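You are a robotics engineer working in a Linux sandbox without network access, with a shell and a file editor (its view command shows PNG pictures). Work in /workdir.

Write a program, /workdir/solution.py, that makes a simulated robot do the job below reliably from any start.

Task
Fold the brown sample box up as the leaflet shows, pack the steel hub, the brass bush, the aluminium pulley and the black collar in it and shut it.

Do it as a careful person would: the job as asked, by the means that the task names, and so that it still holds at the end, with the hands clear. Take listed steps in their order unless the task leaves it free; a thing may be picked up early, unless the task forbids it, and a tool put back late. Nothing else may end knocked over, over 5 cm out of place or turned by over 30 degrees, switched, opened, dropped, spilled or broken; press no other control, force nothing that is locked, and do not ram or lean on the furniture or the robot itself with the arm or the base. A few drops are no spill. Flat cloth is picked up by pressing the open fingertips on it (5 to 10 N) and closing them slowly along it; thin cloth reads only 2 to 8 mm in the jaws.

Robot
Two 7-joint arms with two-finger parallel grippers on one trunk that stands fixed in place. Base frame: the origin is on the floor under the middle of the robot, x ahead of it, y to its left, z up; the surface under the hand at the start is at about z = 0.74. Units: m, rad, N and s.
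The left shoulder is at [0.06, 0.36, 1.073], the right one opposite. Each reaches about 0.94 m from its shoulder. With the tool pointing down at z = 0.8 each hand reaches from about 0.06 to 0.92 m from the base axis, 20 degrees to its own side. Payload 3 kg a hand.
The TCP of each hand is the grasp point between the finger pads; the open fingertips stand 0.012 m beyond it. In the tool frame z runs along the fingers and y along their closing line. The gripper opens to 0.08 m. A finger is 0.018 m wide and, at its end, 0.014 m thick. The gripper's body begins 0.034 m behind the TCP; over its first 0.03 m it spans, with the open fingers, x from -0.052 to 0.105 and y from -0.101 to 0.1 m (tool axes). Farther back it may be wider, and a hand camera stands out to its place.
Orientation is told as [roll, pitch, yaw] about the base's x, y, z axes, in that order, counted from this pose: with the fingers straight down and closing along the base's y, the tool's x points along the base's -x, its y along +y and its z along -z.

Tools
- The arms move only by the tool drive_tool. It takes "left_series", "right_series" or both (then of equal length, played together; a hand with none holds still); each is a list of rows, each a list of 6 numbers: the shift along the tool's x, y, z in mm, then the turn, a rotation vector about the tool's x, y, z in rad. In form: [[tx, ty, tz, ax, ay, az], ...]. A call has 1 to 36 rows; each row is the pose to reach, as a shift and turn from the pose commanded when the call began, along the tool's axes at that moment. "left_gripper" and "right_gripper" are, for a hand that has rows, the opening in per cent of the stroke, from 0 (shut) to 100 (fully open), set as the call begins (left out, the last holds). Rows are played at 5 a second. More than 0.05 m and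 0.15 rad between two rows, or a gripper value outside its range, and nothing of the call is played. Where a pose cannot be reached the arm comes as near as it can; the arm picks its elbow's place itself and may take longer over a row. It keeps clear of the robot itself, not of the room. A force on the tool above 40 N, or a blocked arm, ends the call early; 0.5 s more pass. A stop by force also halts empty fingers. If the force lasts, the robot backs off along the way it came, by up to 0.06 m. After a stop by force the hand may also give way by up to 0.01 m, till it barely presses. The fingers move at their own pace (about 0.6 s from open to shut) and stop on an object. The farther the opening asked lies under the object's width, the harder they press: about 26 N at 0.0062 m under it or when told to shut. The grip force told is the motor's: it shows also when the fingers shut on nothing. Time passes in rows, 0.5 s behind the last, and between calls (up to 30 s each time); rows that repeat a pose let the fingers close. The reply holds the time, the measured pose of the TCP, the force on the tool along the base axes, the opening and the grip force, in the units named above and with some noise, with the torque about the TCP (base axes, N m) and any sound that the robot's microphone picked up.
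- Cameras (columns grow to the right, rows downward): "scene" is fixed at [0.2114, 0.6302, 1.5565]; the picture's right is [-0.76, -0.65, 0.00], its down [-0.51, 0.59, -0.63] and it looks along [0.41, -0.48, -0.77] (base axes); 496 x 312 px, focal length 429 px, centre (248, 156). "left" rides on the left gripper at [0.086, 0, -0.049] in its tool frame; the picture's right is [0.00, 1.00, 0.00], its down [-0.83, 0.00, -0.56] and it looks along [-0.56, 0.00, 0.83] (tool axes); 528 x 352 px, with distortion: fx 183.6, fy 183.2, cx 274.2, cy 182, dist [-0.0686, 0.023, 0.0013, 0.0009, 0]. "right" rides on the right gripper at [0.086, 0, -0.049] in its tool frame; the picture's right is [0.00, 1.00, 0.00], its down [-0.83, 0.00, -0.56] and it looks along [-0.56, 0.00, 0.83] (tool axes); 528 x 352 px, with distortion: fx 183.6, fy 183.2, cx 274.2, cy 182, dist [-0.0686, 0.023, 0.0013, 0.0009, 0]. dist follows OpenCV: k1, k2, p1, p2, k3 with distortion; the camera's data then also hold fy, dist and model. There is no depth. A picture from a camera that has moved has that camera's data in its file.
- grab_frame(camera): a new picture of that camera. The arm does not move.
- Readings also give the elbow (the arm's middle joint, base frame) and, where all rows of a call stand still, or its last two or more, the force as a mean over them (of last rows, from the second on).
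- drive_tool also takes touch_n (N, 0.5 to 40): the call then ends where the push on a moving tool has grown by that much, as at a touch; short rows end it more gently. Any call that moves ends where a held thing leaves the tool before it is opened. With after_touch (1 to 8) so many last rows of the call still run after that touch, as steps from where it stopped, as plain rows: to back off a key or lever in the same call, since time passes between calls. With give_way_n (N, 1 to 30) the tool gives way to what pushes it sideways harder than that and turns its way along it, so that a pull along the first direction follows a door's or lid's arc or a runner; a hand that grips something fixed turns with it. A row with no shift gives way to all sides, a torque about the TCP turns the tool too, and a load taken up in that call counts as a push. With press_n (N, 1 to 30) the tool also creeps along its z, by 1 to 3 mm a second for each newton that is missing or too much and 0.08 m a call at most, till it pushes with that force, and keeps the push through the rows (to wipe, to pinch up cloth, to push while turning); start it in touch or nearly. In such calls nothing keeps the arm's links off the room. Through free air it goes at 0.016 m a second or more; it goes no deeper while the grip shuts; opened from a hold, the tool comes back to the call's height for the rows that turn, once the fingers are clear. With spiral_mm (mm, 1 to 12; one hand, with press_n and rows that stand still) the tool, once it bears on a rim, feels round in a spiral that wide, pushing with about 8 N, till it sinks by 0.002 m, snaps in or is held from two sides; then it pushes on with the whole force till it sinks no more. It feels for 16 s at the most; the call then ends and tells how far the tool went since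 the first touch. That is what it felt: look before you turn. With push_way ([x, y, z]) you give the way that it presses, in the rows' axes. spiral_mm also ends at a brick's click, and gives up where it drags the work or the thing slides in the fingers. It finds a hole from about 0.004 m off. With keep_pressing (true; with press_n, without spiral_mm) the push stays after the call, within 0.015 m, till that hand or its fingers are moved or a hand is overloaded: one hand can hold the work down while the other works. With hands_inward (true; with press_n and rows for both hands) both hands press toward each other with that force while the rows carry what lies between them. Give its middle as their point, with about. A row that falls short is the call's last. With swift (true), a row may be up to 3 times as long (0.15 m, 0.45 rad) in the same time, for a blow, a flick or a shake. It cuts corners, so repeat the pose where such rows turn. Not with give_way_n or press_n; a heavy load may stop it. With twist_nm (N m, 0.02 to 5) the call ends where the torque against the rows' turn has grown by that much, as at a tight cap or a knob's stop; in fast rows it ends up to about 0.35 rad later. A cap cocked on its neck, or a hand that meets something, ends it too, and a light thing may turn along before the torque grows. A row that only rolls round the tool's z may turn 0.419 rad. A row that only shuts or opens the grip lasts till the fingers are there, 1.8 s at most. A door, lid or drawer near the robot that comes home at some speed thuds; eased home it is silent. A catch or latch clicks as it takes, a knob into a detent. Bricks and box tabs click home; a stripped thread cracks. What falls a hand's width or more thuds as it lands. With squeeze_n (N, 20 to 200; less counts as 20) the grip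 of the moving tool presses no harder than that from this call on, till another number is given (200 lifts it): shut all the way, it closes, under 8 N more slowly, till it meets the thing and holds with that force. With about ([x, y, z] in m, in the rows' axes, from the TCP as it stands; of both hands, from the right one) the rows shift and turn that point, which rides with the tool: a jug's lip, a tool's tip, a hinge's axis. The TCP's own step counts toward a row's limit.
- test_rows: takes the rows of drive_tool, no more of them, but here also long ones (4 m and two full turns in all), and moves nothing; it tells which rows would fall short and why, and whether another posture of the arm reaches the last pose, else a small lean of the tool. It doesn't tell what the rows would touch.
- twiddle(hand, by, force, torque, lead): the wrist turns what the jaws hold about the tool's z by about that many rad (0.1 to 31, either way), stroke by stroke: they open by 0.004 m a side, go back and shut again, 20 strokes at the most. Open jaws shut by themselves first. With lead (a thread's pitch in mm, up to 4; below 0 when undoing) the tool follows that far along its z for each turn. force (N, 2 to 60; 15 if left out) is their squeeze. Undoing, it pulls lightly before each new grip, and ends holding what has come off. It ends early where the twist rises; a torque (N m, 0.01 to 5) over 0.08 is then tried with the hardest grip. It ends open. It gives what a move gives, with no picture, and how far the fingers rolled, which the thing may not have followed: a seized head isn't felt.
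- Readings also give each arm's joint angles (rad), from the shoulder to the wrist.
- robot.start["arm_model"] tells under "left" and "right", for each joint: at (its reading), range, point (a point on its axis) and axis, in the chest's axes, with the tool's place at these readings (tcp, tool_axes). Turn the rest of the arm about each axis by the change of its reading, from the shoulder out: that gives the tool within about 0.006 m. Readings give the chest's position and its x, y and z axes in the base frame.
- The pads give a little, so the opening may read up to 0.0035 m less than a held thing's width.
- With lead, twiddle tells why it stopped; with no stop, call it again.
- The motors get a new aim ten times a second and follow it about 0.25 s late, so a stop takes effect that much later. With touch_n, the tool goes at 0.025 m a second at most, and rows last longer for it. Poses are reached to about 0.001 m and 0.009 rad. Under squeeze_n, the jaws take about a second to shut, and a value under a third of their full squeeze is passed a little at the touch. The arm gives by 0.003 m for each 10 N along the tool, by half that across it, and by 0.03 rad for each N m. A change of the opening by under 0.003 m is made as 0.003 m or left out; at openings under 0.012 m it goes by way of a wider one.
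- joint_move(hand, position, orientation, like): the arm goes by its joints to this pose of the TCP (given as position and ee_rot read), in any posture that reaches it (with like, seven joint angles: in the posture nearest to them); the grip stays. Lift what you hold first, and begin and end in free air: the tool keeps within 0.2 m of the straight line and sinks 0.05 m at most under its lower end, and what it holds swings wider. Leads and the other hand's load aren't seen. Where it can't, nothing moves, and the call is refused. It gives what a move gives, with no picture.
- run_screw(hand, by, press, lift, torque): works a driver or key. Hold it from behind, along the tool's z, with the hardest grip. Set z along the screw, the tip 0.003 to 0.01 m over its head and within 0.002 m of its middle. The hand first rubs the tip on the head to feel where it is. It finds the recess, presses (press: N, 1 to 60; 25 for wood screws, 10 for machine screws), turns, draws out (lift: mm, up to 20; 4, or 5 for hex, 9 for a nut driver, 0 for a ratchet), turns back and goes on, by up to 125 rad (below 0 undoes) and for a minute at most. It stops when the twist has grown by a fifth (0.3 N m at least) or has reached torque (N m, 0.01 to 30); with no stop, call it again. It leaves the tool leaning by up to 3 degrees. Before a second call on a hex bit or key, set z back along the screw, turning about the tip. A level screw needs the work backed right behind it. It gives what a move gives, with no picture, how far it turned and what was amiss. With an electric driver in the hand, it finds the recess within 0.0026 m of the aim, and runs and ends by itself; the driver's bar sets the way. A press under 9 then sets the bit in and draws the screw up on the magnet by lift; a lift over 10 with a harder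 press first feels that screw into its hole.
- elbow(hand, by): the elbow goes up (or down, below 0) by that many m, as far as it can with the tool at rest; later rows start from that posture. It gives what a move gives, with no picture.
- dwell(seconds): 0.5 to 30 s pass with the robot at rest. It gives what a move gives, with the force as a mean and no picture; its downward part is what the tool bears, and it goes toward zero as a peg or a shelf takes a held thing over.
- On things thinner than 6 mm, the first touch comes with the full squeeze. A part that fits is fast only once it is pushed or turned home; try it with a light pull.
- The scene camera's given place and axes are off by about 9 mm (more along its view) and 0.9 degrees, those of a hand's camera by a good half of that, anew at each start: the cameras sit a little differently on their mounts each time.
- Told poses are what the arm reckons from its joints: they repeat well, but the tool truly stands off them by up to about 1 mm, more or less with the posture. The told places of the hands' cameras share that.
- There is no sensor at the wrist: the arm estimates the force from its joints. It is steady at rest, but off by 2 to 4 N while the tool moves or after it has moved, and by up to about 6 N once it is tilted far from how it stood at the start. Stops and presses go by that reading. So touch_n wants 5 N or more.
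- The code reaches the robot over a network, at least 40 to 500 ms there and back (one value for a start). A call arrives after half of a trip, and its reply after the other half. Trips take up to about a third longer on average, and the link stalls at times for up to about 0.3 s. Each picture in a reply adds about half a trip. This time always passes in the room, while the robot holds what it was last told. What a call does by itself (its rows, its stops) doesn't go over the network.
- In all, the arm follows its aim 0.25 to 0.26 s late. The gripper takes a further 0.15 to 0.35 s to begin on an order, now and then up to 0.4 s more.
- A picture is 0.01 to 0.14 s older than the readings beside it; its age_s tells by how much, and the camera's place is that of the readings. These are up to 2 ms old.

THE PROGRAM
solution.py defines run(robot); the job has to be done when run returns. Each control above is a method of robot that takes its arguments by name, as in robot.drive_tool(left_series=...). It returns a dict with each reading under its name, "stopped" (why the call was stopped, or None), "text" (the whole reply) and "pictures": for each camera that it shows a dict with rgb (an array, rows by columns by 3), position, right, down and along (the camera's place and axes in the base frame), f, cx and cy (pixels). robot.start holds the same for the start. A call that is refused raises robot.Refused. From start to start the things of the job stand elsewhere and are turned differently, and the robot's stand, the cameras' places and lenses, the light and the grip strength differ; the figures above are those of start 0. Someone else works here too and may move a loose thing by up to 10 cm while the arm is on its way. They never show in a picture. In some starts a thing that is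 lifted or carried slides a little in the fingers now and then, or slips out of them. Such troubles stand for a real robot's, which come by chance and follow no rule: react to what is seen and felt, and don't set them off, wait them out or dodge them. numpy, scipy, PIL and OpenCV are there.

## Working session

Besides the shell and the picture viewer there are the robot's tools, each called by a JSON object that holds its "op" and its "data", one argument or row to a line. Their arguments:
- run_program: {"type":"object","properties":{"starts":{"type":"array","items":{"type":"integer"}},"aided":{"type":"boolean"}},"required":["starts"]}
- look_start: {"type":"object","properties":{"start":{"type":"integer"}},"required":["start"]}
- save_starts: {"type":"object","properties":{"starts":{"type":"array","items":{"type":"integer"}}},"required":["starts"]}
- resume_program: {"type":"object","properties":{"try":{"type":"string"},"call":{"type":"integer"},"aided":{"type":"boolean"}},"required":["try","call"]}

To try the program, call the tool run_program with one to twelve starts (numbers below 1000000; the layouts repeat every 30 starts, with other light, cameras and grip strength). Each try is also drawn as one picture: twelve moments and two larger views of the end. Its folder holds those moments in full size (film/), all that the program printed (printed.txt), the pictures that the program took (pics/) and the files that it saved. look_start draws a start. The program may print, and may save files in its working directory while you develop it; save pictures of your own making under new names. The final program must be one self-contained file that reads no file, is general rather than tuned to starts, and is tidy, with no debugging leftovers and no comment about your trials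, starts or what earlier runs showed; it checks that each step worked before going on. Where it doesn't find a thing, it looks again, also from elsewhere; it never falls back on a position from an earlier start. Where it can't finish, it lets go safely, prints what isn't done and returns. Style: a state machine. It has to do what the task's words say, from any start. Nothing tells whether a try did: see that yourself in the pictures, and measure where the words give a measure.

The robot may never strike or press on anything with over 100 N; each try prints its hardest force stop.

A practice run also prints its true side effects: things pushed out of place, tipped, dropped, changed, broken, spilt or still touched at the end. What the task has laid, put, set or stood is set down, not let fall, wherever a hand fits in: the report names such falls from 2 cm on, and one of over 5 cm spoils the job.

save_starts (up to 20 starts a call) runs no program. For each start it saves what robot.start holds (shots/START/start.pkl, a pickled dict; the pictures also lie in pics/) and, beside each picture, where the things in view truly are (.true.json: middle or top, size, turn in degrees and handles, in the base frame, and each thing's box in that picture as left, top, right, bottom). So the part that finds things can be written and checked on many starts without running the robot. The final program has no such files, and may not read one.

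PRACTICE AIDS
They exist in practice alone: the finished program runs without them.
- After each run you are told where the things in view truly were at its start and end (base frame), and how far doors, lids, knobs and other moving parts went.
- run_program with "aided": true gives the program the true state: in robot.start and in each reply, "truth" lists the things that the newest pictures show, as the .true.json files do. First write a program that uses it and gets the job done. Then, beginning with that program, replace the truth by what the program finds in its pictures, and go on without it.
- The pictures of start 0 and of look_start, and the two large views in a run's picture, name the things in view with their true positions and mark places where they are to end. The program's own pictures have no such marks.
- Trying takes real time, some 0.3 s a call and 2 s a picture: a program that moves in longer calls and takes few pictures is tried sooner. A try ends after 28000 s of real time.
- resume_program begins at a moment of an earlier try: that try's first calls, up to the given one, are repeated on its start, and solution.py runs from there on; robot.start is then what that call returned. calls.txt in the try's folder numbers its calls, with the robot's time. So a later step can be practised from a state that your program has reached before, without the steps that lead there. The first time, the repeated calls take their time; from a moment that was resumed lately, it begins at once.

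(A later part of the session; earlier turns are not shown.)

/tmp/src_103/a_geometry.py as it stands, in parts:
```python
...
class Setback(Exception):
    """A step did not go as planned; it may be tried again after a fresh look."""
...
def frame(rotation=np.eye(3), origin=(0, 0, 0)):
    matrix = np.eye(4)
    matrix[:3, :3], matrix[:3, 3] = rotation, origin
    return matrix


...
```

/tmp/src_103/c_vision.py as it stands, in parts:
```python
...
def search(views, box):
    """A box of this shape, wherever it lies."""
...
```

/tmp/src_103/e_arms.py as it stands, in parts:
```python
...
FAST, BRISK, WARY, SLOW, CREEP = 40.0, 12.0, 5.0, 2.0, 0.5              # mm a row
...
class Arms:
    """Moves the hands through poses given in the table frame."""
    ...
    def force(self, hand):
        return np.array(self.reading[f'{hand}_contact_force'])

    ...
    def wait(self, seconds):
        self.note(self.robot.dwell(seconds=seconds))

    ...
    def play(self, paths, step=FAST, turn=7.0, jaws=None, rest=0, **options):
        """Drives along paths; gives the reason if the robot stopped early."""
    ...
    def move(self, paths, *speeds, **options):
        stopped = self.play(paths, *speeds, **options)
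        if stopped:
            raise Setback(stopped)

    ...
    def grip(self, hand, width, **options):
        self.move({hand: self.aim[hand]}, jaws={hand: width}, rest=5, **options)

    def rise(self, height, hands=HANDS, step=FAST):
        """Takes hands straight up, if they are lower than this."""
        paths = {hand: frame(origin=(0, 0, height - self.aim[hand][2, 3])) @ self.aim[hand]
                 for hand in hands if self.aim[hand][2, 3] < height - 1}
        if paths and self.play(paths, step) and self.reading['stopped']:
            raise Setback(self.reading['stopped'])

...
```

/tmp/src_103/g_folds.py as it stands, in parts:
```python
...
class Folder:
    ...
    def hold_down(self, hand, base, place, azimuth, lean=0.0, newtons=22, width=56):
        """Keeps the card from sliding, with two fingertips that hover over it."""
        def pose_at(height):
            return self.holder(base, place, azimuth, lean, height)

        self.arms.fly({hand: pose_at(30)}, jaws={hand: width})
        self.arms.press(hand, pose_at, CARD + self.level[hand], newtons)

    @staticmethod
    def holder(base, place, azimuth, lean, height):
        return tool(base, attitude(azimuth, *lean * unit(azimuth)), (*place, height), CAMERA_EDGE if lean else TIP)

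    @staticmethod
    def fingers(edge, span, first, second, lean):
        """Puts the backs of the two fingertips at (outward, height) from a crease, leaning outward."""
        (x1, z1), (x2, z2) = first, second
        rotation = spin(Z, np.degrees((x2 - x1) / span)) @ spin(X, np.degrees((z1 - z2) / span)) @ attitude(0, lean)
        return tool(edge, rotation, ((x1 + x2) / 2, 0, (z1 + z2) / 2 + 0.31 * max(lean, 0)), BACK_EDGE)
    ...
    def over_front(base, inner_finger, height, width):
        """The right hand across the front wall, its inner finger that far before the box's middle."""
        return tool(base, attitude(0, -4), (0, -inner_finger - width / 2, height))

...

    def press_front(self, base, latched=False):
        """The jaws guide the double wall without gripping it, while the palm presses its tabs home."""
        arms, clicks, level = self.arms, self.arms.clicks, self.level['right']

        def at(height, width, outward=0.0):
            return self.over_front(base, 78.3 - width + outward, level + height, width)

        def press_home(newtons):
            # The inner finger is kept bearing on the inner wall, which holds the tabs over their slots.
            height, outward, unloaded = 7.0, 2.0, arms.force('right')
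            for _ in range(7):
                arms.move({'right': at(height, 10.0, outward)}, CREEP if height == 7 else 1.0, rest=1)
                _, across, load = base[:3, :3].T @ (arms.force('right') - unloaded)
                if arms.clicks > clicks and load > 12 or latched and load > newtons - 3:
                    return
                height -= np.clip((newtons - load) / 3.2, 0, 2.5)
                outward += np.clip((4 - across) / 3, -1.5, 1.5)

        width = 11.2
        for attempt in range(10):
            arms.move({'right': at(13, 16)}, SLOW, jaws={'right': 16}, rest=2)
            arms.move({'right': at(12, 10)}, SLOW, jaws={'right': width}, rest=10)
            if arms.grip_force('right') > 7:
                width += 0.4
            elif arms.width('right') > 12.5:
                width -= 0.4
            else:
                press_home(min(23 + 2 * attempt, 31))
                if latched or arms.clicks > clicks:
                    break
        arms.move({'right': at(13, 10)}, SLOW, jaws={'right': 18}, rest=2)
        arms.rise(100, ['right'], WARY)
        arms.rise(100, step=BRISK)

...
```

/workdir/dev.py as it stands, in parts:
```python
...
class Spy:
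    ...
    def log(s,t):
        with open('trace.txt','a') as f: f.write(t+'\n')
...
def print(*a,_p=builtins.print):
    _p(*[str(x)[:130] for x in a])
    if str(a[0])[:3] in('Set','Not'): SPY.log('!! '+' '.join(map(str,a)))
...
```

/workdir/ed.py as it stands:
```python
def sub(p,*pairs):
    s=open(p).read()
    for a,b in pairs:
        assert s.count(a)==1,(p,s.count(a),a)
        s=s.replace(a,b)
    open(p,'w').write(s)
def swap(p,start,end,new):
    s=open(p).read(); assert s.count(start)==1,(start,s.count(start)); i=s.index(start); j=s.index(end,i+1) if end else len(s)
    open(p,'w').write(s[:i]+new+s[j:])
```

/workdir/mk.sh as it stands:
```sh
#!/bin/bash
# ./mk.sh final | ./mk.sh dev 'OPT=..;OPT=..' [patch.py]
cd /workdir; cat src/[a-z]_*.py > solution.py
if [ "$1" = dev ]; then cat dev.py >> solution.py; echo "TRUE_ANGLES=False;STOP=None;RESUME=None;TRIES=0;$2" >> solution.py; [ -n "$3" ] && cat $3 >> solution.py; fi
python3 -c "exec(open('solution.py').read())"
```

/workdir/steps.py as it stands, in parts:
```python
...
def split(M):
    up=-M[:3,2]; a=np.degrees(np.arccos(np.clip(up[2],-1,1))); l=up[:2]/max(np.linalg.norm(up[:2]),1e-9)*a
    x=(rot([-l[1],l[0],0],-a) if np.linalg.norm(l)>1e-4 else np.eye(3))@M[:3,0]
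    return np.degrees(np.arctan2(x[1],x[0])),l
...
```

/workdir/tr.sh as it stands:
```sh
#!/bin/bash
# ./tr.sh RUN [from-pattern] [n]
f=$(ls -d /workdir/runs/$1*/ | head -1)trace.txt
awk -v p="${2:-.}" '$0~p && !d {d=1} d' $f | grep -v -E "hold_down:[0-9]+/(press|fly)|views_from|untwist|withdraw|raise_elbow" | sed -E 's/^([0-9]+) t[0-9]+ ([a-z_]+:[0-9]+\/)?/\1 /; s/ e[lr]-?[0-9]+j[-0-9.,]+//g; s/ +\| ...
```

```bash
cd /workdir; grep -n "== " runs/103_start29/trace.txt | cut -c1-80; ./tr.sh 103_start29 "== lock_front" 75 150
```

```text
1:# [0] == survey 
18:# [26] == lay_blank  [[628, -4, -27], [572, 52, -18], [500, -124, -42], [596,
58:# [57] == lay_blank  [[628, -4, -27], [572, 52, -18], [500, -124, -42], [596,
156:# [154] == fold_sides 
259:# [263] == fold_ears Ls85 Rs84
302:# [309] == fold_front Ls80 Rs80 Lf85 Rf84 Lb85 Rb85
353:# [363] == lock_front Ls85 Rs85 Lf85 Rf84 Lb84 Rb84 F31 Top25
477:# [486] == lock_front Ls86 Rs85 Lf85 Rf84 Lb84 Rb84 F52 Top40 In68
598:# [606] == lock_front Ls86 Rs85 Lf85 Rf84 Lb84 Rb84 F52 Top40 In68
# [363] == lock_front Ls85 Rs85 Lf85 Rf84 Lb84 Rb84 F31 Top25
# [366] look err(0.2,1.0,-0.0) fit0.84 F31-1
# [366] look err(0.2,1.0,-0.0) fit0.76 F31-20
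367 fly:676 L(0.9,160.5,100.5)F(1,-0,-0)w80 R(-1.1,-201.9,112.1)F(-0,1,0)w48
375 roll_front:1153 R(-2.3,-196.7,57.3)F(-1,-1,0)w48
376 roll_front:1154 R(-1.0,-72.7,73.2)F(1,-3,2)w47 | Lf101 Rf100 F91 Top58 In10 B3 
377 roll_front:1155 R(-0.7,-65.7,55.6)F(-1,-3,4)w47 | Top60 In27 B-0 
378 roll_front:1156 R(-1.5,-61.6,39.8)F(1,2,4)w48 | Lf95 Rf95 Top58 In55 
379 roll_front:1157 R(-1.5,-59.0,39.9)F(-1,-4,5)w37 | Top61 
380 roll_front:1158 R(-1.5,-59.5,25.0)F(2,-4,6)w37 | Ls86 Lf93 Rf93 Top60 In75 
381 roll_front:1160 R(-1.1,-64.8,23.0)F(2,1,-1)w28 | Lf91 Rf91 F90 In88  STOP stopped in row 5 (right hand): the held thing left the tool; the command
382 roll_front:1160 R(-1.5,-66.1,21.3)F(1,1,2)w27 | Lf89 Rf89 F88 Top62 In90 
383 roll_front:1160 R(-1.6,-69.6,20.1)F(-0,2,0)w20 | Top63 In100 
384 roll_front:1160 R(-1.3,-71.1,19.1)F(-0,1,-1)w15.7g3 | F89 In106 
385 press_front:1182 R(-1.1,-71.1,14.3)F(1,1,2)w15.4g2 | In108 
386 press_front:1183 R(-1.2,-73.0,11.7)F(1,2,2)w10.9g2 | F90 In114 
387 press_home:1173 R(-1.1,-72.9,8.4)F(3,2,5)w10.9g2
388 press_home:1173 R(-1.0,-73.0,8.4)F(2,4,8)w10.9g2
389 press_home:1173 R(-1.3,-72.8,8.3)F(-1,2,14)w11.2g2
390 press_home:1173 R(-1.2,-73.0,8.0)F(-1,3,17)w11.2g2 | Top67 In111 
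391 press_home:1173 R(-1.2,-72.9,7.6)F(-0,4,20)w11.2g4 | Top70 In108 B-1 
392 press_home:1173 R(-1.1,-73.0,7.6)F(-1,6,22)w11.2g2
393 press_home:1173 R(-1.0,-72.8,7.6)F(-1,2,25)w11.2g3
394 press_front:1182 R(-1.3,-70.3,12.3)F(2,0,-2)w16.2g1 | Top64 In107 B1 
395 press_front:1183 R(-1.1,-72.7,12.1)F(1,1,-2)w10.9g2 | In113 
396 press_home:1173 R(-1.6,-73.1,8.0)F(-1,1,4)w10.9g1
397 press_home:1173 R(-1.6,-73.2,7.9)F(1,4,6)w10.9g1 | Top65 B-0 
398 press_home:1173 R(-1.6,-73.2,7.8)F(0,2,10)w10.9g2 | Top66 In111 
399 press_home:1173 R(-1.6,-72.8,7.5)F(-1,3,16)w11.2g3 | Top70 In108 
400 press_home:1173 R(-1.4,-72.9,7.6)F(-2,1,20)w11.2g3
401 press_home:1173 R(-1.3,-72.9,7.7)F(-1,6,21)w11.2g2 | B-1 
402 press_home:1173 R(-1.3,-73.0,7.6)F(-1,3,22)w11.2g3
403 press_front:1182 R(-1.6,-69.7,12.1)F(0,-0,-3)w16.8g2 | F89 Top66 In104 B1 
404 press_front:1183 R(-1.5,-72.6,11.7)F(1,2,-2)w11.2g2 | In112 
405 press_home:1173 R(-1.6,-73.2,8.1)F(2,1,4)w11.2g2
406 press_home:1173 R(-1.7,-73.2,8.1)F(1,3,7)w11.2g1
407 press_home:1173 R(-1.7,-73.0,8.0)F(1,4,11)w11.2g2 | Top67 In110 B-0 
408 press_home:1173 R(-1.6,-72.8,7.7)F(-1,2,17)w11.5g3 | Top70 In107 
409 press_home:1173 R(-1.6,-72.9,7.6)F(-1,3,21)w11.5g2
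410 press_home:1173 R(-1.6,-72.7,7.6)F(-0,4,24)w11.5g3
411 press_home:1173 R(-1.5,-72.8,7.6)F(-2,4,24)w11.5g3
412 press_front:1182 R(-1.5,-70.2,12.7)F(0,-0,-2)w16.5g2 | Top64 In106 B1 
413 press_front:1183 R(-1.0,-72.6,11.1)F(1,2,-2)w10.9g1 | In112 
414 press_home:1173 R(-1.5,-72.9,8.1)F(2,1,2)w10.9g1 | Top65 
415 press_home:1173 R(-1.6,-73.0,8.1)F(2,3,6)w10.9g2 | B-0 
416 press_home:1173 R(-1.7,-72.8,7.9)F(-1,2,10)w10.9g1 | Top67 In110 
417 press_home:1173 R(-1.7,-72.9,7.7)F(-1,2,16)w11.2g2 | Top70 In108 
418 press_home:1173 R(-1.6,-73.1,7.7)F(-2,3,19)w11.2g2
419 press_home:1173 R(-1.6,-73.0,7.6)F(-1,3,24)w11.2g2
420 press_home:1173 R(-1.5,-73.0,7.6)F(-1,3,24)w11.2g2
421 press_front:1182 R(-1.4,-69.8,12.6)F(0,1,-3)w16.5g1 | Top66 In105 B1 
422 press_front:1183 R(-1.6,-72.5,11.2)F(1,-0,-3)w11.2g2 | In111 
423 press_home:1173 R(-1.7,-72.8,8.1)F(2,2,4)w11.2g2
424 press_home:1173 R(-1.7,-72.8,8.1)F(-1,1,8)w11.2g2
425 press_home:1173 R(-1.7,-72.6,7.9)F(-1,1,13)w11.5g3 | Top68 In109 
426 press_home:1173 R(-1.7,-72.6,7.7)F(-1,2,17)w11.5g4 | Top70 In107 B-0 
427 press_home:1173 R(-1.6,-72.7,7.7)F(-3,1,21)w11.5g4
428 press_home:1173 R(-1.6,-72.6,7.7)F(-2,2,25)w11.5g3
429 press_home:1173 R(-1.4,-72.7,7.7)F(-2,1,27)w11.5g3
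430 press_front:1182 R(-1.6,-70.6,12.2)F(2,1,-3)w15.7g1 | Top64 
431 press_front:1183 R(-1.8,-72.8,11.6)F(2,-0,-2)w11.2g2 | In112 
432 press_home:1173 R(-2.0,-73.1,8.1)F(2,3,2)w11.2g2
433 press_home:1173 R(-2.0,-73.1,8.1)F(-1,2,7)w11.2g2
434 press_home:1173 R(-1.9,-73.0,7.8)F(-1,2,12)w11.5g3 | Top68 In109 
435 press_home:1173 R(-1.9,-72.9,7.6)F(-2,0,17)w11.8g4 | Top70 In107 
436 press_home:1173 R(-2.1,-72.7,7.6)F(-2,2,20)w11.5g4
437 press_home:1173 R(-2.1,-72.8,7.6)F(-3,2,26)w11.8g4
438 press_home:1173 R(-1.9,-72.9,7.6)F(-3,4,27)w11.5g4
439 press_front:1182 R(-2.1,-70.3,12.2)F(2,1,-2)w16.2g2 | Top66 In105 B1 
440 press_front:1183 R(-2.3,-73.2,11.6)F(2,-0,-1)w10.9g2 | F90 Top64 In114 
441 press_home:1173 R(-2.0,-73.0,8.1)F(0,-1,4)w10.6g2
442 press_home:1173 R(-2.0,-73.0,8.0)F(-1,1,8)w10.9g2 | Top65 In112 
443 press_home:1173 R(-1.9,-73.1,7.6)F(-0,2,12)w11.2g2 | Top69 In109 B-0 
444 press_home:1173 R(-2.0,-73.0,7.6)F(-1,3,17)w10.9g2
445 press_home:1173 R(-2.0,-73.3,7.6)F(-2,1,21)w11.2g3 | Top70 
```

```bash
cd /workdir; cat > v/latch.py <<'E'
import glob,re,sys
rows=[]
for f in sorted(sum((glob.glob(f'/workdir/runs/{p}_*/trace.txt') for p in sys.argv[1:]),[])):
    st='';A={};cur=None
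    for l in open(f):
        m=re.search(r'== (\w+)',l)
        if m: st=m.group(1)
        if '|' in l:
            for k,v in re.findall(r'\b(F|Top|In|Lf|Rf)(-?\d+)\b',l.split('|')[1]): A[k]=int(v)
        if st!='lock_front' or l[0] in '#!': continue
        w=re.search(r'R\(([-\d.]+),([-\d.]+),([-\d.]+)\)F\(([-\d]+),([-\d]+),([-\d]+)\)w([\d.]+)g(\d+)',l)
        if 'press_home' in l and w:
            if cur is None: cur=dict(f=f.split('/')[-2],w=pw,g=pg,A=dict(PA),ok=0,load=0,y=[]); rows.append(cur)
            cur['load']=max(cur['load'],int(w.group(6))); cur['y'].append(float(w.group(2))); cur['we']=w.group(7); cur['ge']=w.group(8)
            if 'click' in l: cur['ok']+=l.count('click')
        else:
            cur=None
            if w: pw,pg,PA=float(w.group(7)),int(w.group(8)),dict(A)
from collections import defaultdict
D=defaultdict(list)
for r in rows: D[r['w']].append(r)
for w in sorted(D): print(w,f"{sum(r['ok']>0 for r in D[w])}/{len(D[w])}",'ok loads',[r['load'] for r in D[w] if r['ok']],'g',[r['g'] for r in D[w] if r['ok']],'| fail g',[r['g'] for r in D[w] if not r['ok']][:12])
E
python3 v/latch.py 097 098 099 100 101 103; grep -h "raise_back.*grip" runs/103_*/trace.txt | grep -o "w[0-9.]*g[0-9]*" | tr '\n' ' '; echo; sed -n 1,215p src/e_arms.py | sed -n '/def play/,/def drive/p;/def grip(/,/def rise/p'
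```

```text
9.6 0/1 ok loads [] g [] | fail g [3]
9.7 0/1 ok loads [] g [] | fail g [4]
9.8 0/1 ok loads [] g [] | fail g [2]
9.9 1/4 ok loads [14] g [7] | fail g [2, 3, 2]
10.1 1/3 ok loads [24] g [2] | fail g [2, 1]
10.2 1/1 ok loads [22] g [4] | fail g []
10.4 0/5 ok loads [] g [] | fail g [3, 2, 2, 2, 4]
10.6 0/2 ok loads [] g [] | fail g [2, 2]
10.8 1/7 ok loads [19] g [1] | fail g [1, 2, 2, 2, 2, 2]
10.9 0/25 ok loads [] g [] | fail g [6, 1, 2, 2, 1, 2, 2, 1, 2, 2, 1, 2]
11.1 1/7 ok loads [13] g [2] | fail g [1, 2, 2, 2, 1, 2]
11.2 1/13 ok loads [24] g [0] | fail g [2, 2, 0, 0, 2, 2, 2, 2, 2, 2, 2, 2]
11.4 0/1 ok loads [] g [] | fail g [3]
11.5 0/3 ok loads [] g [] | fail g [3, 1, 1]
11.6 0/2 ok loads [] g [] | fail g [2, 1]
11.8 1/1 ok loads [20] g [1] | fail g []
11.9 0/4 ok loads [] g [] | fail g [1, 2, 3, 1]
12.0 0/2 ok loads [] g [] | fail g [2, 4]
12.1 0/1 ok loads [] g [] | fail g [2]
12.3 0/2 ok loads [] g [] | fail g [7, 2]
12.5 0/2 ok loads [] g [] | fail g [1, 1]
w9.4g26 w14.3g0 w9.3g27 w14.3g0 w9.5g30 w14.3g0 w9.4g43 w14.4g0 w9.4g43 w14.4g0 w9.2g44 w14.3g0 w9.2g35 w14.3g0 w9.2g38 w14.3g0 w9.4g29 w14.4g0 w9.3g36 w14.4g0 
    def play(self, paths, step=FAST, turn=7.0, jaws=None, rest=0, **options):
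        """Drives along paths; gives the reason if the robot stopped early."""
        poses = self.rows({hand: path if isinstance(path, list) else [path] for hand, path in paths.items()},
                          step, turn)
        poses = {hand: path + path[-1:] * rest for hand, path in poses.items()}
        options.update({f'{hand}_gripper': 100 * width / STROKE for hand, width in (jaws or {}).items()})
        count, done, alarms = len(next(iter(poses.values()))), 0, 0
        while done < count:
            stopped = self.drive({hand: path[done:done + 36] for hand, path in poses.items()}, options)
            if not stopped:
                done += 36
            elif LOST in stopped and not self.carrying and alarms < 6:
                # Card that gives way between the jaws feels like a lost load.
                row = re.search(r'row (\d+)', stopped)
                done, alarms = done + (int(row[1]) - 1 if row else 0), alarms + 1
            else:
                return stopped
        return None

    def drive(self, poses, options):
    def grip(self, hand, width, **options):
        self.move({hand: self.aim[hand]}, jaws={hand: width}, rest=5, **options)

    def rise(self, height, hands=HANDS, step=FAST):
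```

```bash
cd /workdir; for s in 0 1 3 4 14 20 21 25 26 28; do echo "-- $s"; ./tr.sh 103_start$s "== lock_front" 400 140 | awk '/== fold_wings/{exit} {print}' | grep -B3 -m1 click | cut -d' ' -f2-; done
```

```text
-- 0
press_home:1173 R(-1.3,-72.6,7.4)F(-1,4,13)w10.1g2 | Top67 In112 B-0 
press_home:1173 R(-1.7,-72.6,7.2)F(-2,2,17)w10.4g3 | Top71 In108 
press_home:1173 R(-1.5,-72.6,6.6)F(-3,3,22)w10.7g4 | Top78 In101 
press_home:1173 R(-1.4,-72.5,6.3)F(-2,5,24)w10.7g4 | Top81 In98 B-2 Lid1 heard: click, click
-- 1
press_home:1173 R(-3.6,-73.1,7.6)F(-2,5,20)w10.2g3 | Top74 In105 
press_home:1173 R(-3.5,-73.5,7.4)F(-1,6,21)w9.9g3 | Top76 In103 B-2 Lid1 
press_home:1173 R(-3.6,-73.3,7.0)F(-2,5,21)w10.2g3 | Top80 In99 
press_front:1182 R(-3.2,-69.9,12.8)F(1,0,-1)w16.4g0 | In98 B0 Lid-0 heard: click, click
-- 3
press_home:1173 R(-1.2,-72.6,8.5)F(0,2,10)w11.2g0
press_home:1173 R(-1.5,-72.4,8.2)F(1,3,15)w11.2g0 | Top74 In105 
press_home:1173 R(-1.5,-72.4,7.6)F(-0,5,18)w11.2g0 | F90 Top79 In100 
press_home:1173 R(-1.6,-72.2,7.4)F(1,4,24)w11.2g0 | Top81 In98 B-1 heard: click, click
-- 4
press_home:1173 R(-0.0,-72.9,8.7)F(-1,-2,13)w9.9g2 | Top63 In116 
press_home:1173 R(-0.0,-72.9,8.4)F(-1,-0,17)w9.9g2 | Top66 In113 
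press_home:1173 R(-0.0,-72.9,7.9)F(-2,0,22)w10.2g3 | Top72 In107 
press_home:1173 R(-0.2,-73.2,7.0)F(-2,-1,22)w9.3g36 | Top81 In99 heard: click, click
-- 14
press_home:1173 R(-2.0,-72.3,8.6)F(-1,1,3)w10.9g1
press_home:1173 R(-2.0,-72.3,8.6)F(-3,1,9)w11.1g2
press_home:1173 R(-2.0,-72.2,8.3)F(-4,-1,13)w11.2g2 | Top67 In110 
press_home:1173 R(-1.9,-73.1,6.9)F(-2,-0,13)w10.8g0 | Rb83 Top80 In98 heard: click, click
-- 20
press_home:1173 R(-0.3,-73.3,9.3)F(-3,4,9)w11.8g2
press_home:1173 R(-0.2,-73.1,8.9)F(-3,4,15)w11.8g1 | Top66 In114 
press_home:1173 R(-0.2,-73.0,8.1)F(-2,6,18)w11.8g1 | Top74 In106 
press_home:1173 R(-0.4,-72.9,7.2)F(-3,5,20)w11.5g1 | Top81 In99 heard: click, click
-- 21
press_home:1173 R(-2.3,-72.8,7.8)F(-2,3,24)w10.1g4 | Top70 In109 
press_home:1173 R(-2.4,-73.1,7.5)F(-1,4,25)w10.1g5 | Top74 In106 B-2 
press_home:1173 R(-2.3,-73.3,7.1)F(-1,5,26)w10.1g5 | Top77 In103 Lid1 
press_front:1182 R(-3.0,-70.3,12.8)F(-1,0,-0)w15.8g0 | Top80 In99 B-0 Lid0 heard: click, click
-- 25
press_home:1173 R(-2.5,-73.4,7.6)F(1,-0,1)w11.0g0 | Top73 In106 
press_home:1173 R(-2.8,-73.0,7.4)F(0,1,6)w10.8g0 | Top74 In105 
press_home:1173 R(-3.0,-72.9,6.9)F(1,2,9)w10.8g0 | Top78 In101 
press_home:1173 R(-2.7,-72.8,6.7)F(-1,2,14)w10.8g0 | Top81 In98 heard: click, click
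-- 26
press_home:1173 R(-2.9,-74.6,9.0)F(2,4,4)w11.1g2 | F90 Top64 
press_home:1173 R(-2.9,-74.8,8.3)F(1,4,9)w11.1g1 | Top65 In115 B-0 
press_home:1173 R(-2.8,-74.4,8.0)F(0,4,14)w10.8g1 | Top72 In108 
press_home:1173 R(-2.8,-74.3,7.0)F(-2,4,19)w10.8g1 | Top81 In99 heard: click, click
-- 28
press_home:1173 R(0.8,-72.9,8.3)F(-5,1,25)w10.4g3
press_home:1173 R(0.9,-73.0,8.3)F(-3,5,24)w10.4g3
press_home:1173 R(0.9,-73.1,8.3)F(-3,4,25)w10.4g3
press_front:1182 R(0.5,-69.7,12.7)F(0,-0,-0)w16.5g1 | Top82 In97 heard: click, click
```

```bash
cd /workdir; python3 - <<'E'
from ed import *
sub('v/latch.py',("""        else:
            cur=None
""","""        else:
            if cur and 'click' in l: cur['ok']+=10
            cur=None
"""),("""D[r['w']].append(r)""","""D[round(float(r['we'])*2)/2].append(r)"""),("""'ok loads',[r['load'] for r in D[w] if r['ok']],'g',[r['g'] for r in D[w] if r['ok']],'| fail g',[r['g'] for r in D[w] if not r['ok']][:12])""",
"""'ok',[(r['f'][:3]+'/'+r['f'][9:],r['load'],r['ok']) for r in D[w] if r['ok']],'| fail',[(r['f'][:3]+'/'+r['f'][9:],r['load'],r['ge']) for r in D[w] if not r['ok']][:7])"""))
E
python3 v/latch.py 097 098 099 100 101 103 | tr -d "' "; ./tr.sh 103_start28 "== lock_front" 400 140 | awk '/== fold_wings/{exit} {print}' | grep -B12 -m1 click | cut -d' ' -f2-;  ./tr.sh 103_start26 "== lock_front" 400 140 | grep -E "press_front:1183" | cut -d' ' -f2- | head -14;  ./tr.sh 103_start14 "== lock_front" 400 140 | grep -E "press_front:1183" | cut -d' ' -f2- | head -14
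```

```text
9.00/2ok[]|fail[(103/0,22,26),(103/0,29,26)]
9.51/1ok[(103/4,22,2)]|fail[]
10.02/4ok[(103/1,21,10),(103/21,26,10)]|fail[(103/1,22,4),(103/3,25,3)]
10.52/5ok[(103/0,24,2),(103/28,25,10)]|fail[(103/0,27,3),(103/0,29,4),(103/0,27,2)]
11.04/31ok[(103/14,13,2),(103/25,14,2),(103/26,19,2),(103/3,24,2)]|fail[(103/0,25,3),(103/0,26,4),(103/1,14,0),(103/14,27,3),(103/14,29,4),(103/21,18,0),(103/29,25,3)]
11.51/26ok[(103/20,20,2)]|fail[(103/0,23,4),(103/0,24,2),(103/0,27,3),(103/0,22,1),(103/14,27,3),(103/14,27,4),(103/14,28,3)]
12.00/15ok[]|fail[(103/0,22,3),(103/14,26,4),(103/25,26,5),(103/25,29,1),(103/25,31,1),(103/25,31,1),(103/25,31,1)]
12.50/4ok[]|fail[(103/14,21,4),(103/25,27,1),(103/25,29,1),(103/26,28,4)]
press_home:1173 R(1.1,-72.2,8.9)F(-0,3,22)w12.0g4 | Top64 In112 
press_home:1173 R(1.1,-72.2,8.8)F(-1,3,24)w12.0g4 | Top66 In111 
press_home:1173 R(1.1,-72.2,8.7)F(-1,3,24)w12.0g4
press_front:1182 R(0.9,-70.1,13.0)F(-1,1,0)w16.0g1 | Top62 In109 
press_front:1183 R(1.1,-72.7,11.6)F(-1,-0,2)w9.8g2 | Top60 In118 
press_home:1173 R(0.7,-72.8,9.4)F(-2,3,5)w9.8g2 | Top61 
press_home:1173 R(0.7,-72.8,9.0)F(-4,1,12)w10.1g2 | Top65 In114 
press_home:1173 R(0.8,-72.8,8.9)F(-3,3,15)w10.1g2 | Top67 In112 
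press_home:1173 R(0.8,-72.9,8.4)F(-4,1,20)w10.4g4 | Top69 In109 
press_home:1173 R(0.8,-72.9,8.3)F(-5,1,25)w10.4g3
press_home:1173 R(0.9,-73.0,8.3)F(-3,5,24)w10.4g3
press_home:1173 R(0.9,-73.1,8.3)F(-3,4,25)w10.4g3
press_front:1182 R(0.5,-69.7,12.7)F(0,-0,-0)w16.5g1 | Top82 In97 heard: click, click
press_front:1183 R(-0.9,-72.2,13.2)F(1,-0,3)w11.6g2 | F90 Top61 In115 
press_front:1183 R(-0.8,-71.9,12.5)F(-0,1,2)w11.9g1 | In114 
press_front:1183 R(-1.1,-72.2,12.4)F(-0,-1,1)w11.1g1 | In112 
press_front:1183 R(-1.2,-72.5,12.2)F(1,1,1)w10.8g2 | In113 
press_front:1183 R(-1.2,-72.6,12.1)F(-1,0,1)w10.8g2 | Top64 In114 
press_front:1183 R(-0.9,-72.5,11.8)F(0,1,0)w10.8g2 | F90 In115 
press_front:1183 R(-1.0,-72.5,12.7)F(0,1,1)w10.8g2 | In113 
press_front:1183 R(-0.7,-72.2,11.9)F(1,-0,1)w10.8g2 | Top64 In114 
press_front:1183 R(-0.8,-72.2,12.7)F(-0,1,2)w11.6g1 | Top62 In114 
press_front:1183 R(-0.7,-72.6,11.9)F(1,1,0)w11.1g2 | In111 
press_front:1183 R(-2.6,-73.3,12.7)F(-1,2,2)w10.8g1 | Top62 In116 
press_front:1183 R(2.0,-73.5,11.7)F(0,1,1)w11.3g0
press_front:1183 R(-0.5,-71.9,11.9)F(-1,-1,0)w11.8g2 | F90 In119  STOP stopped in row 11 (right hand): the held thing left the tool; the
press_front:1183 R(0.3,-71.3,12.7)F(-2,-3,-1)w12.0g2
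press_front:1183 R(-0.3,-72.8,11.9)F(-3,-1,-2)w9.0g30 | F90 Top59 In120 B-2 Lid2 
press_front:1183 R(0.2,-71.8,12.4)F(-0,-1,-0)w11.5g3 | Top56 In120 
press_front:1183 R(0.2,-72.0,12.3)F(-0,-1,-1)w11.1g1 | In114 
press_front:1183 R(-0.4,-72.3,11.9)F(-0,-0,-1)w10.9g1 | In114 
press_front:1183 R(-0.1,-71.9,12.3)F(-0,-1,-2)w10.9g2 | In114 
press_front:1183 R(-0.1,-72.2,11.9)F(-1,-2,-1)w10.6g2 | Top62 In116 
press_front:1183 R(-0.4,-72.2,12.2)F(0,-2,-1)w10.8g1 | In114 
press_front:1183 R(-0.2,-72.4,11.7)F(-1,-0,-0)w10.9g2 | In114 
press_front:1183 R(-0.7,-72.2,11.8)F(-1,-0,-1)w10.9g1 | In114 
press_front:1183 R(-2.1,-72.3,12.5)F(-1,-4,1)w11.1g2 | Top61 In116 
press_front:1183 R(-2.1,-72.5,12.3)F(-2,-2,-0)w11.1g2 | Top61 In116 
press_front:1183 R(-2.1,-72.0,12.0)F(-1,-2,0)w11.1g2 | Top61 In116 
```

```bash
cd /workdir; cat src/e_arms.py
```

```text
# ---------------------------------------------------------------- the arms

REACH = (290.0, 775.0)                           # of a wrist from its shoulder, seen from above
BLIND = {'left': -71.0, 'right': 88.0}           # the bearing that a hand's camera cannot be turned through
DOWN = np.diag([-1.0, 1.0, -1.0])
TIP, CAMERA_EDGE, BACK_EDGE = (0, 0, 12), (9, 0, 12), (-9, 0, 12)      # points of the fingertips
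HAND_OUTLINE = np.array([(105, 0), (32, 100), (-32, 100), (-52, 0), (-32, -100), (32, -100),
                         (0, 50), (0, -50), (55, 0)])
FAST, BRISK, WARY, SLOW, CREEP = 40.0, 12.0, 5.0, 2.0, 0.5              # mm a row
STROKE = 80.0
LOST = 'the held thing left the tool'


def attitude(azimuth, lean_x=0.0, lean_y=0.0):
    """Fingers down, the camera toward the azimuth, and the wrist leaning toward +x and +y."""
    lean = np.hypot(lean_x, lean_y) + 1e-12
    return spin((-lean_y / lean, lean_x / lean, 0), lean) @ spin(Z, azimuth - 180) @ DOWN


def heading(pose):
    """The azimuth and the leans that `attitude` takes."""
    up = -pose[:3, 2]
    lean = np.degrees(np.arccos(np.clip(up[2], -1, 1))) * up[:2] / (np.linalg.norm(up[:2]) + 1e-12)
    return np.array([bearing(attitude(0) @ attitude(0, *lean).T @ pose[:3, 0]), *lean])


def tool(base, rotation, place, point=TIP):
    """The pose of the TCP that puts a point of the fingers at a place in a frame."""
    return base @ frame(rotation, np.array(place, float) - rotation @ point)


def reach_margin(hand, points):
    distance = np.linalg.norm(points - SHOULDER[hand], axis=-1)
    return np.minimum(distance - REACH[0], REACH[1] - distance)


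def turn_margin(hand, azimuth):
    return np.abs((np.asarray(azimuth) - BLIND[hand] + 180) % 360 - 180)


class Arms:
    """Moves the hands through poses given in the table frame."""

    def __init__(self, robot):
        self.robot = robot
        self.reading = robot.start
        self.aim = {hand: self.pose(hand) for hand in HANDS}
        self.postures = {}
        self.clicks = 0
        self.carrying = False

    def pose(self, hand):
        return frame(Rotation.from_euler('xyz', self.reading[f'{hand}_ee_rot']).as_matrix() @ DOWN,
                     1000 * np.array(self.reading[f'{hand}_position']) - TABLE_TOP)

    def force(self, hand):
        return np.array(self.reading[f'{hand}_contact_force'])

    def width(self, hand):
        return 1000 * self.reading[f'{hand}_width']

    def grip_force(self, hand):
        return self.reading[f'{hand}_finger_force']

    def note(self, reading):
        self.reading = reading
        self.clicks += sum(line.count('click') for line in reading['text'].splitlines() if 'heard' in line)

    def wait(self, seconds):
        self.note(self.robot.dwell(seconds=seconds))

    def rows(self, paths, step, turn):
        """Cuts the hands' paths into equally many steps."""
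        count = max(len(path) for path in paths.values())
        paths = {hand: [self.aim[hand], *path] + path[-1:] * (count - len(path)) for hand, path in paths.items()}
        poses = {hand: [] for hand in paths}
        for leg in range(count):
            sizes = np.array([apart(*path[leg:leg + 2]) for path in paths.values()]) / (step, turn)
            steps = max(1, int(np.ceil(sizes.max() - 1e-6)))
            for hand, path in paths.items():
                poses[hand] += [between(*path[leg:leg + 2], (k + 1) / steps) for k in range(steps)]
        return poses

    def play(self, paths, step=FAST, turn=7.0, jaws=None, rest=0, **options):
        """Drives along paths; gives the reason if the robot stopped early."""
        poses = self.rows({hand: path if isinstance(path, list) else [path] for hand, path in paths.items()},
                          step, turn)
        poses = {hand: path + path[-1:] * rest for hand, path in poses.items()}
        options.update({f'{hand}_gripper': 100 * width / STROKE for hand, width in (jaws or {}).items()})
        count, done, alarms = len(next(iter(poses.values()))), 0, 0
        while done < count:
            stopped = self.drive({hand: path[done:done + 36] for hand, path in poses.items()}, options)
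            if not stopped:
                done += 36
            elif LOST in stopped and not self.carrying and alarms < 6:
                # Card that gives way between the jaws feels like a lost load.
                row = re.search(r'row (\d+)', stopped)
                done, alarms = done + (int(row[1]) - 1 if row else 0), alarms + 1
            else:
                return stopped
        return None

    def drive(self, poses, options):
        """Makes one call of the robot; gives the reason if it ended early."""
        series = {}
        for hand, path in poses.items():
            shifts = np.linalg.inv(self.aim[hand]) @ np.array(path)
            series[f'{hand}_series'] = np.hstack(
                [shifts[:, :3, 3], Rotation.from_matrix(shifts[:, :3, :3]).as_rotvec()]).tolist()
        try:
            self.note(self.robot.drive_tool(**series, **options))
        except self.robot.Refused as refusal:
            raise Setback(f'a move was refused: {refusal}') from None
        self.aim.update({hand: path[-1] for hand, path in poses.items()})
        stopped = self.reading['stopped'] or next(
            (f'the {hand} hand fell short' for hand in poses if self.strayed(hand)), None)
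        if stopped:
            self.aim.update({hand: self.pose(hand) for hand in poses})
        return stopped

    def strayed(self, hand):
        """Whether a hand stands farther from its aim than its load explains."""
        distance, angle = apart(self.aim[hand], self.pose(hand))
        load = np.linalg.norm(self.force(hand))
        return distance > 6 + 0.7 * load or angle > 4 + 0.3 * load

    def move(self, paths, *speeds, **options):
        stopped = self.play(paths, *speeds, **options)
        if stopped:
            raise Setback(stopped)

    def fly(self, goals, jaws=None):
        """Goes through free air, turning each hand the way round that its wrist allows."""
        for _ in range(4):
            paths = {}
            for hand, goal in goals.items():
                start, end = heading(self.aim[hand]), heading(goal)
                for angles in (start, end):
                    angles[0] = (angles[0] - BLIND[hand]) % 360 + BLIND[hand]
                legs = 1 + int(abs(end[0] - start[0]) / 40)
                paths[hand] = [frame(attitude(*(start + share * (end - start))),
                                     between(self.aim[hand], goal, share)[:3, 3])
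                               for share in np.arange(1, legs + 1) / legs]
            self.play(paths, jaws=jaws, rest=1)
            if self.reading['stopped']:
                raise Setback(self.reading['stopped'])
            for hand in goals:
                self.raise_elbow(hand)
            goals = {hand: goal for hand, goal in goals.items()
                     if (np.array(apart(goal, self.pose(hand))) > (2.5, 1.2)).any()}
            if not goals:
                return
            self.aim.update({hand: self.pose(hand) for hand in goals})
        raise Setback(f'the {" and ".join(goals)} hand could not get to its place')

    def raise_elbow(self, hand):
        """Brings an elbow that has swung aside back over the line from its shoulder to its wrist."""
        wrist = carry(self.pose(hand), (0, 0, -210))[:2] - SHOULDER[hand]
        elbow = 1000 * np.array(self.reading[f'{hand}_elbow'][:2]) - SHOULDER[hand]
        if abs(elbow @ unit(bearing(wrist) + 90)) > 110:
            try:
                self.note(self.robot.elbow(hand=hand, by=0.2))
            except self.robot.Refused as refusal:
                print(f'The {hand} elbow stays where it is: {refusal}')

    def untwist(self, hand):
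        """Gives an arm back the posture in which it first came to this pose, if its joints have wandered."""
        angles = self.reading[f'{hand}_joint angles']
        usual = self.postures.setdefault(hand, angles)
        if np.abs(np.subtract(angles, usual)).max() > 0.3:
            try:
                self.note(self.robot.joint_move(hand=hand, position=self.reading[f'{hand}_position'],
                                                orientation=self.reading[f'{hand}_ee_rot'], like=usual))
            except self.robot.Refused as refusal:
                print(f'The {hand} arm keeps its posture: {refusal}')
            self.aim[hand] = self.pose(hand)

    def is_twisted(self):
        """Whether an elbow has swung out so far that the arms may get in each other's way."""
        return any(abs(self.reading[f'{hand}_joint angles'][2]) > 0.9 for hand in HANDS)

    def grip(self, hand, width, **options):
        self.move({hand: self.aim[hand]}, jaws={hand: width}, rest=5, **options)

    def rise(self, height, hands=HANDS, step=FAST):
        """Takes hands straight up, if they are lower than this."""
        paths = {hand: frame(origin=(0, 0, height - self.aim[hand][2, 3])) @ self.aim[hand]
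                 for hand in hands if self.aim[hand][2, 3] < height - 1}
        if paths and self.play(paths, step) and self.reading['stopped']:
            raise Setback(self.reading['stopped'])

    def press(self, hand, pose_at, surface, newtons):
        """Comes down on a surface of about that height and loads it; gives the height aimed at."""
        self.move({hand: pose_at(surface + 4.5)}, WARY)
        height = surface - 1.5
        self.move({hand: pose_at(height)}, CREEP)
        for _ in range(4):
            lacking = newtons - self.force(hand)[2]
            if lacking < 2:
                return height
            height -= min(lacking / 3.2, 5)
            self.move({hand: pose_at(height)}, SLOW if lacking < newtons - 4 else CREEP)
        if self.force(hand)[2] < newtons / 2:
            raise Setback('the hand found nothing to press on')
        return height

    def strain(self, goals, gives):
        """Reaches goals against a load by adding to them what the arms give; updates `gives`."""
        for _ in range(2):
            self.move({hand: frame(origin=gives[hand]) @ goal for hand, goal in goals.items()}, 1.0)
            for hand in goals:
                give = self.aim[hand][:3, 3] - self.pose(hand)[:3, 3]
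                gives[hand] = give * min(1, 8 / (np.linalg.norm(give) + 1e-9))
```

```bash
cd /workdir; python3 - <<'E'
from ed import *
swap('src/g_folds.py','    def press_front(','    @staticmethod\n    def on_lid','''    def press_front(self, base, latched=False):
        """The jaws guide the double wall without gripping it, while the palm presses its tabs home."""
        arms, clicks, level = self.arms, self.arms.clicks, self.level['right']

        def at(height, width, outward=0.0):
            return self.over_front(base, 78.3 - width + outward, level + height, width)

        def press_home(newtons):
            height, unloaded = 7.0, arms.force('right')[2]
            for _ in range(5):
                arms.move({'right': at(height, 10.0, 1.0)}, CREEP if height == 7 else 1.0, rest=1)
                load = arms.force('right')[2] - unloaded
                if arms.clicks > clicks and load > 12 or load > newtons - 3:
                    return
                height -= min((newtons - load) / 3.2, 2.5)

        for attempt in range(10):
            arms.move({'right': at(13, 16)}, SLOW, jaws={'right': 16}, rest=2)
            arms.move({'right': at(12, 10)}, SLOW, jaws={'right': WIDTH}, rest=10)
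            press_home(min(23 + 2 * attempt, 29))
            if not latched and arms.clicks == clicks:
                # Tabs that stand on the rims of their slots are pinched over them.
                arms.grip('right', 0, squeeze_n=20)
                arms.grip('right', WIDTH)
                arms.grip('right', WIDTH)
            if latched or arms.clicks > clicks:
                break
        arms.move({'right': at(13, 10)}, SLOW, jaws={'right': 18}, rest=2)
        arms.rise(100, ['right'], WARY)
        arms.rise(100, step=BRISK)

''')
E
./mk.sh dev 'TRIES=1;STOP="fold_wings";RESUME=("103_start29",363);WIDTH=11.5'
```

```text
(no output)
```

{"op": "resume_program", "data": {
  "try": "103_start29",
  "call": 363,
  "aided": true
}}

```text
start 29: the program ran to its end; ended at 954 s after 34 calls; force stops 0; side effects: none; picture: runs/104_start29/film.png
truly, at the start (base frame, m): brown sample box middle [0.675, 0.224, 0.741], turned -5.0 degrees; steel hub middle [0.561, -0.284, 0.75], turned 75.0 degrees; brown sample box inside top [0.675, 0.226, 0.743], turned -5.0 degrees; brass bush middle [0.559, -0.043, 0.75], turned 81.0 degrees; aluminium pulley middle [0.814, -0.089, 0.75], turned 106.0 degrees; black collar middle [0.724, -0.12, 0.748], turned 174.0 degrees; brown sample box left side middle [0.565, 0.234, 0.741], turned to 0.0 degrees (shut 90.0, open 0.0); brown sample box left back ear middle [0.574, 0.334, 0.741], turned to 0.0 degrees (shut 90.0, open 0.0); brown sample box left front ear middle [0.556, 0.132, 0.741], turned to -0.0 degrees (shut 90.0, open 0.0); brown sample box front wall middle [0.666, 0.124, 0.741], turned to -0.0 degrees (shut 90.0, open 0.0); brown sample box back wall middle [0.684, 0.325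, 0.741], turned to -0.0 degrees (shut 90.0, open 0.0); brown sample box wall top middle [0.664, 0.097, 0.741], turned to -0.0 degrees (shut 90.0, open 0.0); brown sample box left lid wing middle [0.593, 0.432, 0.741], turned to 0.0 degrees (shut 90.0, open 0.0); brown sample box inner wall middle [0.662, 0.07, 0.741], turned to 0.0 degrees (shut 90.0, open 0.0); brown sample box lid middle [0.692, 0.42, 0.741], turned to 0.0 degrees (shut 90.0, open 0.0); brown sample box right side middle [0.786, 0.215, 0.741], turned to 0.0 degrees (shut 90.0, open 0.0)
truly, at the end (base frame, m): brown sample box middle [0.631, -0.001, 0.742], turned -27.0 degrees; steel hub middle [0.561, -0.284, 0.75], turned 75.0 degrees; brown sample box inside top [0.632, 0.001, 0.743], turned -27.0 degrees; brass bush middle [0.724, -0.232, 0.75], turned 81.0 degrees; aluminium pulley middle [0.808, -0.235, 0.75], turned 70.0 degrees; black collar middle [0.776, -0.168, 0.748], turned 174.0 degrees; brown sample box wall top middle [0.597, -0.066, 0.791], turned to 71.6 degrees (shut 90.0, open 0.0); brown sample box front wall middle [0.596, -0.069, 0.766], turned to 89.7 degrees (shut 90.0, open 0.0); brown sample box inner wall middle [0.599, -0.063, 0.768], turned to 107.1 degrees (shut 90.0, open 0.0); brown sample box right front ear middle [0.649, -0.093, 0.766], turned to 89.6 degrees (shut 90.0, open 0.0); brown sample box lid middle [0.72, 0.174, 0.741], turned to 0.0 degrees (shut 90.0, open 0.0); brown sample box left front ear middle [0.546, -0.04, 0.766], turned to 89.6 degrees (shut 90.0, open 0.0); brown sample box lid flap middle [0.761, 0.255, 0.742], turned to 0.1 degrees (shut 90.0, open 0.0); brown sample box left lid wing middle [0.632, 0.222, 0.742], turned to 0.1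 degrees (shut 90.0, open 0.0); brown sample box right side middle [0.708, -0.041, 0.766], turned to 88.4 degrees (shut 90.0, open 0.0); brown sample box back wall middle [0.677, 0.089, 0.742], turned to -0.0 degrees (shut 90.0, open 0.0)
truly, parts that move: brown sample box left side turns from 90 (shut) to 0 (open) degrees: 0 at the start, 0 to 143.1 on the way, 88.4 at the end; brown sample box left back ear turns from 90 (shut) to 0 (open) degrees: 0 at the start, -14.8 to 142.4 on the way, 84.3 at the end; brown sample box left front ear turns from 90 (shut) to 0 (open) degrees: -0 at the start, -14.5 to 142.9 on the way, 89.6 at the end; brown sample box front wall turns from 90 (shut) to 0 (open) degrees: -0 at the start, -0 to 91.4 on the way, 89.7 at the end; brown sample box back wall turns from 90 (shut) to 0 (open) degrees: -0 at the start, -0.6 to 6.1 on the way, -0 at the end; brown sample box wall top turns from 90 (shut) to 0 (open) degrees: -0 at the start, -0.2 to 73.3 on the way, 71.6 at the end; brown sample box left lid wing turns from 90 (shut) to 0 (open) degrees: 0 at the start, 0 to 0.1 on the way, 0.1 at the end; brown sample box inner wall turns from 90 (shut) to 0 (open) degrees: 0 at the start, 0 to 115.7 on the way, 107.1 at the end
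[363] == lock_front Ls85 Rs85 Lf85 Rf84 Lb84 Rb84 F31 Top25
Setback while locking the inner wall: the right hand fell short
Not done: locking the inner wall, folding the wings, folding the flap, folding the back wall up, packing the parts, shutting the lid
[397] end Ls88 Rs88 Lf90 Rf90 Lb84 Rb84 F90 Top72 In107 clicks0 [  66.1 -283.8   10. ] [ 187.8 -163.6   10. ] [ 264.  -128.1   10.
```

```bash
cd /workdir; ./tr.sh 104_start29 "roll_front:116" 40 190
```

```text
(no output)
```

```bash
cd /workdir; tail -24 runs/104_start29/trace.txt | cut -c1-220
```

```text
377 t916 lock_front:1641/roll_front:1155 R(-1.4,-61.7,39.9)F(2,0,4)w48 | Lf95 Rf95 Top58 In56 
378 t917 lock_front:1641/roll_front:1156 R(-1.7,-59.3,39.4)F(2,-3,2)w37 | Top60 
379 t920 lock_front:1641/roll_front:1157 R(-1.6,-59.4,25.0)F(0,-6,6)w37 | Ls86 Lf93 Rf93 F91 Top59 In76 
380 t921 lock_front:1641/roll_front:1159 R(-1.7,-65.1,22.8)F(2,-1,-0)w28 | Lf91 Rf91 F90 In89  STOP stopped in row 5 (right hand): the held thing left the tool; the commanded pose is now the measured one
381 t922 lock_front:1641/roll_front:1159 R(-1.4,-65.5,21.5)F(1,1,2)w27 | Lf90 Rf90 F89 Top60 In90 
382 t924 lock_front:1641/roll_front:1159 R(-1.4,-69.3,19.8)F(0,2,-1)w20 | Top61 In101 
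383 t925 lock_front:1641/roll_front:1159 R(-1.3,-70.9,19.6)F(2,2,-1)w16.0g3 | In106 
384 t927 lock_front:1642/press_front:1178 R(-1.0,-70.7,14.7)F(-0,0,3)w15.7g2 | In108 
385 t930 lock_front:1642/press_front:1179 R(-1.5,-72.8,11.8)F(1,2,1)w11.2g1 | F90 In115 
386 t933 press_front:1180/press_home:1171 R(-0.5,-72.9,8.6)F(-0,1,4)w11.2g1 |  
387 t934 press_front:1180/press_home:1171 R(-0.5,-72.9,8.6)F(-3,0,9)w11.2g2 |  
388 t936 press_front:1180/press_home:1171 R(-0.5,-72.5,8.3)F(-4,-2,15)w11.8g4 | Top65 In112 
389 t937 press_front:1180/press_home:1171 R(-0.9,-72.5,7.7)F(-5,-4,18)w12.0g5 | Top69 In107 
390 t939 press_front:1180/press_home:1171 R(-0.9,-72.5,7.7)F(-4,-3,20)w12.0g6 |  
391 t941 press_front:1183/grip:714 R(-1.1,-73.9,7.3)F(-1,-3,18)w9.2g21 | Top73 
392 t944 press_front:1184/grip:714 R(-1.1,-73.7,7.4)F(1,1,-1)w11.2g0 | Top72 
!! Setback while locking the inner wall: the right hand fell short
393 t946 run:1322/withdraw:1340 R(-1.2,-73.7,7.4)F(1,1,-1)w48 |  
394 t948 run:1322/withdraw:1341 R(-6.3,-74.8,66.6)F(2,1,-2)w48 |  
395 t950 run:1322/withdraw:1340 L(0.6,160.3,3.0)F(2,-2,0)w80 |  
396 t952 run:1322/withdraw:1341 L(0.9,160.7,72.9)F(2,-1,0)w80 | Ls88 
397 t954 run:1322/withdraw:1342 L(-30.6,222.8,133.1)F(1,-1,-1)w80 R(25.8,-136.9,127.1)F(1,1,-2)w48 | Rs88 
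!! Not done: locking the inner wall, folding the wings, folding the flap, folding the back wall up, packing the parts, shutting the lid
# [397] end Ls88 Rs88 Lf90 Rf90 Lb84 Rb84 F90 Top72 In107 clicks0 [  66.1 -283.8   10. ] [ 187.8 -163.6   10. ] [ 264.  -128.1   10. ] [205.1 -82.9   8. ]
```

```bash
cd /workdir; ls runs/104_start29; tail -9 runs/104_start29/calls.txt | cut -c1-420
```

```text
calls.txt
film
film.png
pics
printed.txt
rec.pkl
solution.py
state_363.pkl
trace.txt
389 937.4 s drive_tool
390 938.7 s drive_tool
391 941.4 s drive_tool
392 944.2 s drive_tool
393 946.0 s drive_tool
394 948.4 s drive_tool
395 949.9 s drive_tool
396 952.3 s drive_tool
397 954.0 s drive_tool
```

```bash
cd /workdir; cat > /tmp/p.py <<'E'
_g=Arms.grip
def g(self,hand,width,**o):
    r=self.play({hand:self.aim[hand]},jaws={hand:width},rest=5,**o); SPY.log('TEXT '+str(r)+' '+' / '.join(l for l in self.reading['text'].splitlines() if not l.startswith(('left','chest','right_j','right_el','right_ee'))))
    if width>1:
        self.wait(1.0); self.play({hand:self.aim[hand]},rest=3); self.play({hand:frame(origin=(0,0,-3))@self.aim[hand]},1.0,rest=3);  self.play({hand:frame(origin=(0,0,-3))@self.aim[hand]},1.0,rest=3); raise Setback('x')
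Arms.grip=g
E
./mk.sh dev 'TRIES=1;STOP="fold_wings";RESUME=("103_start29",363);WIDTH=11.5' /tmp/p.py
```

```text
(no output)
```

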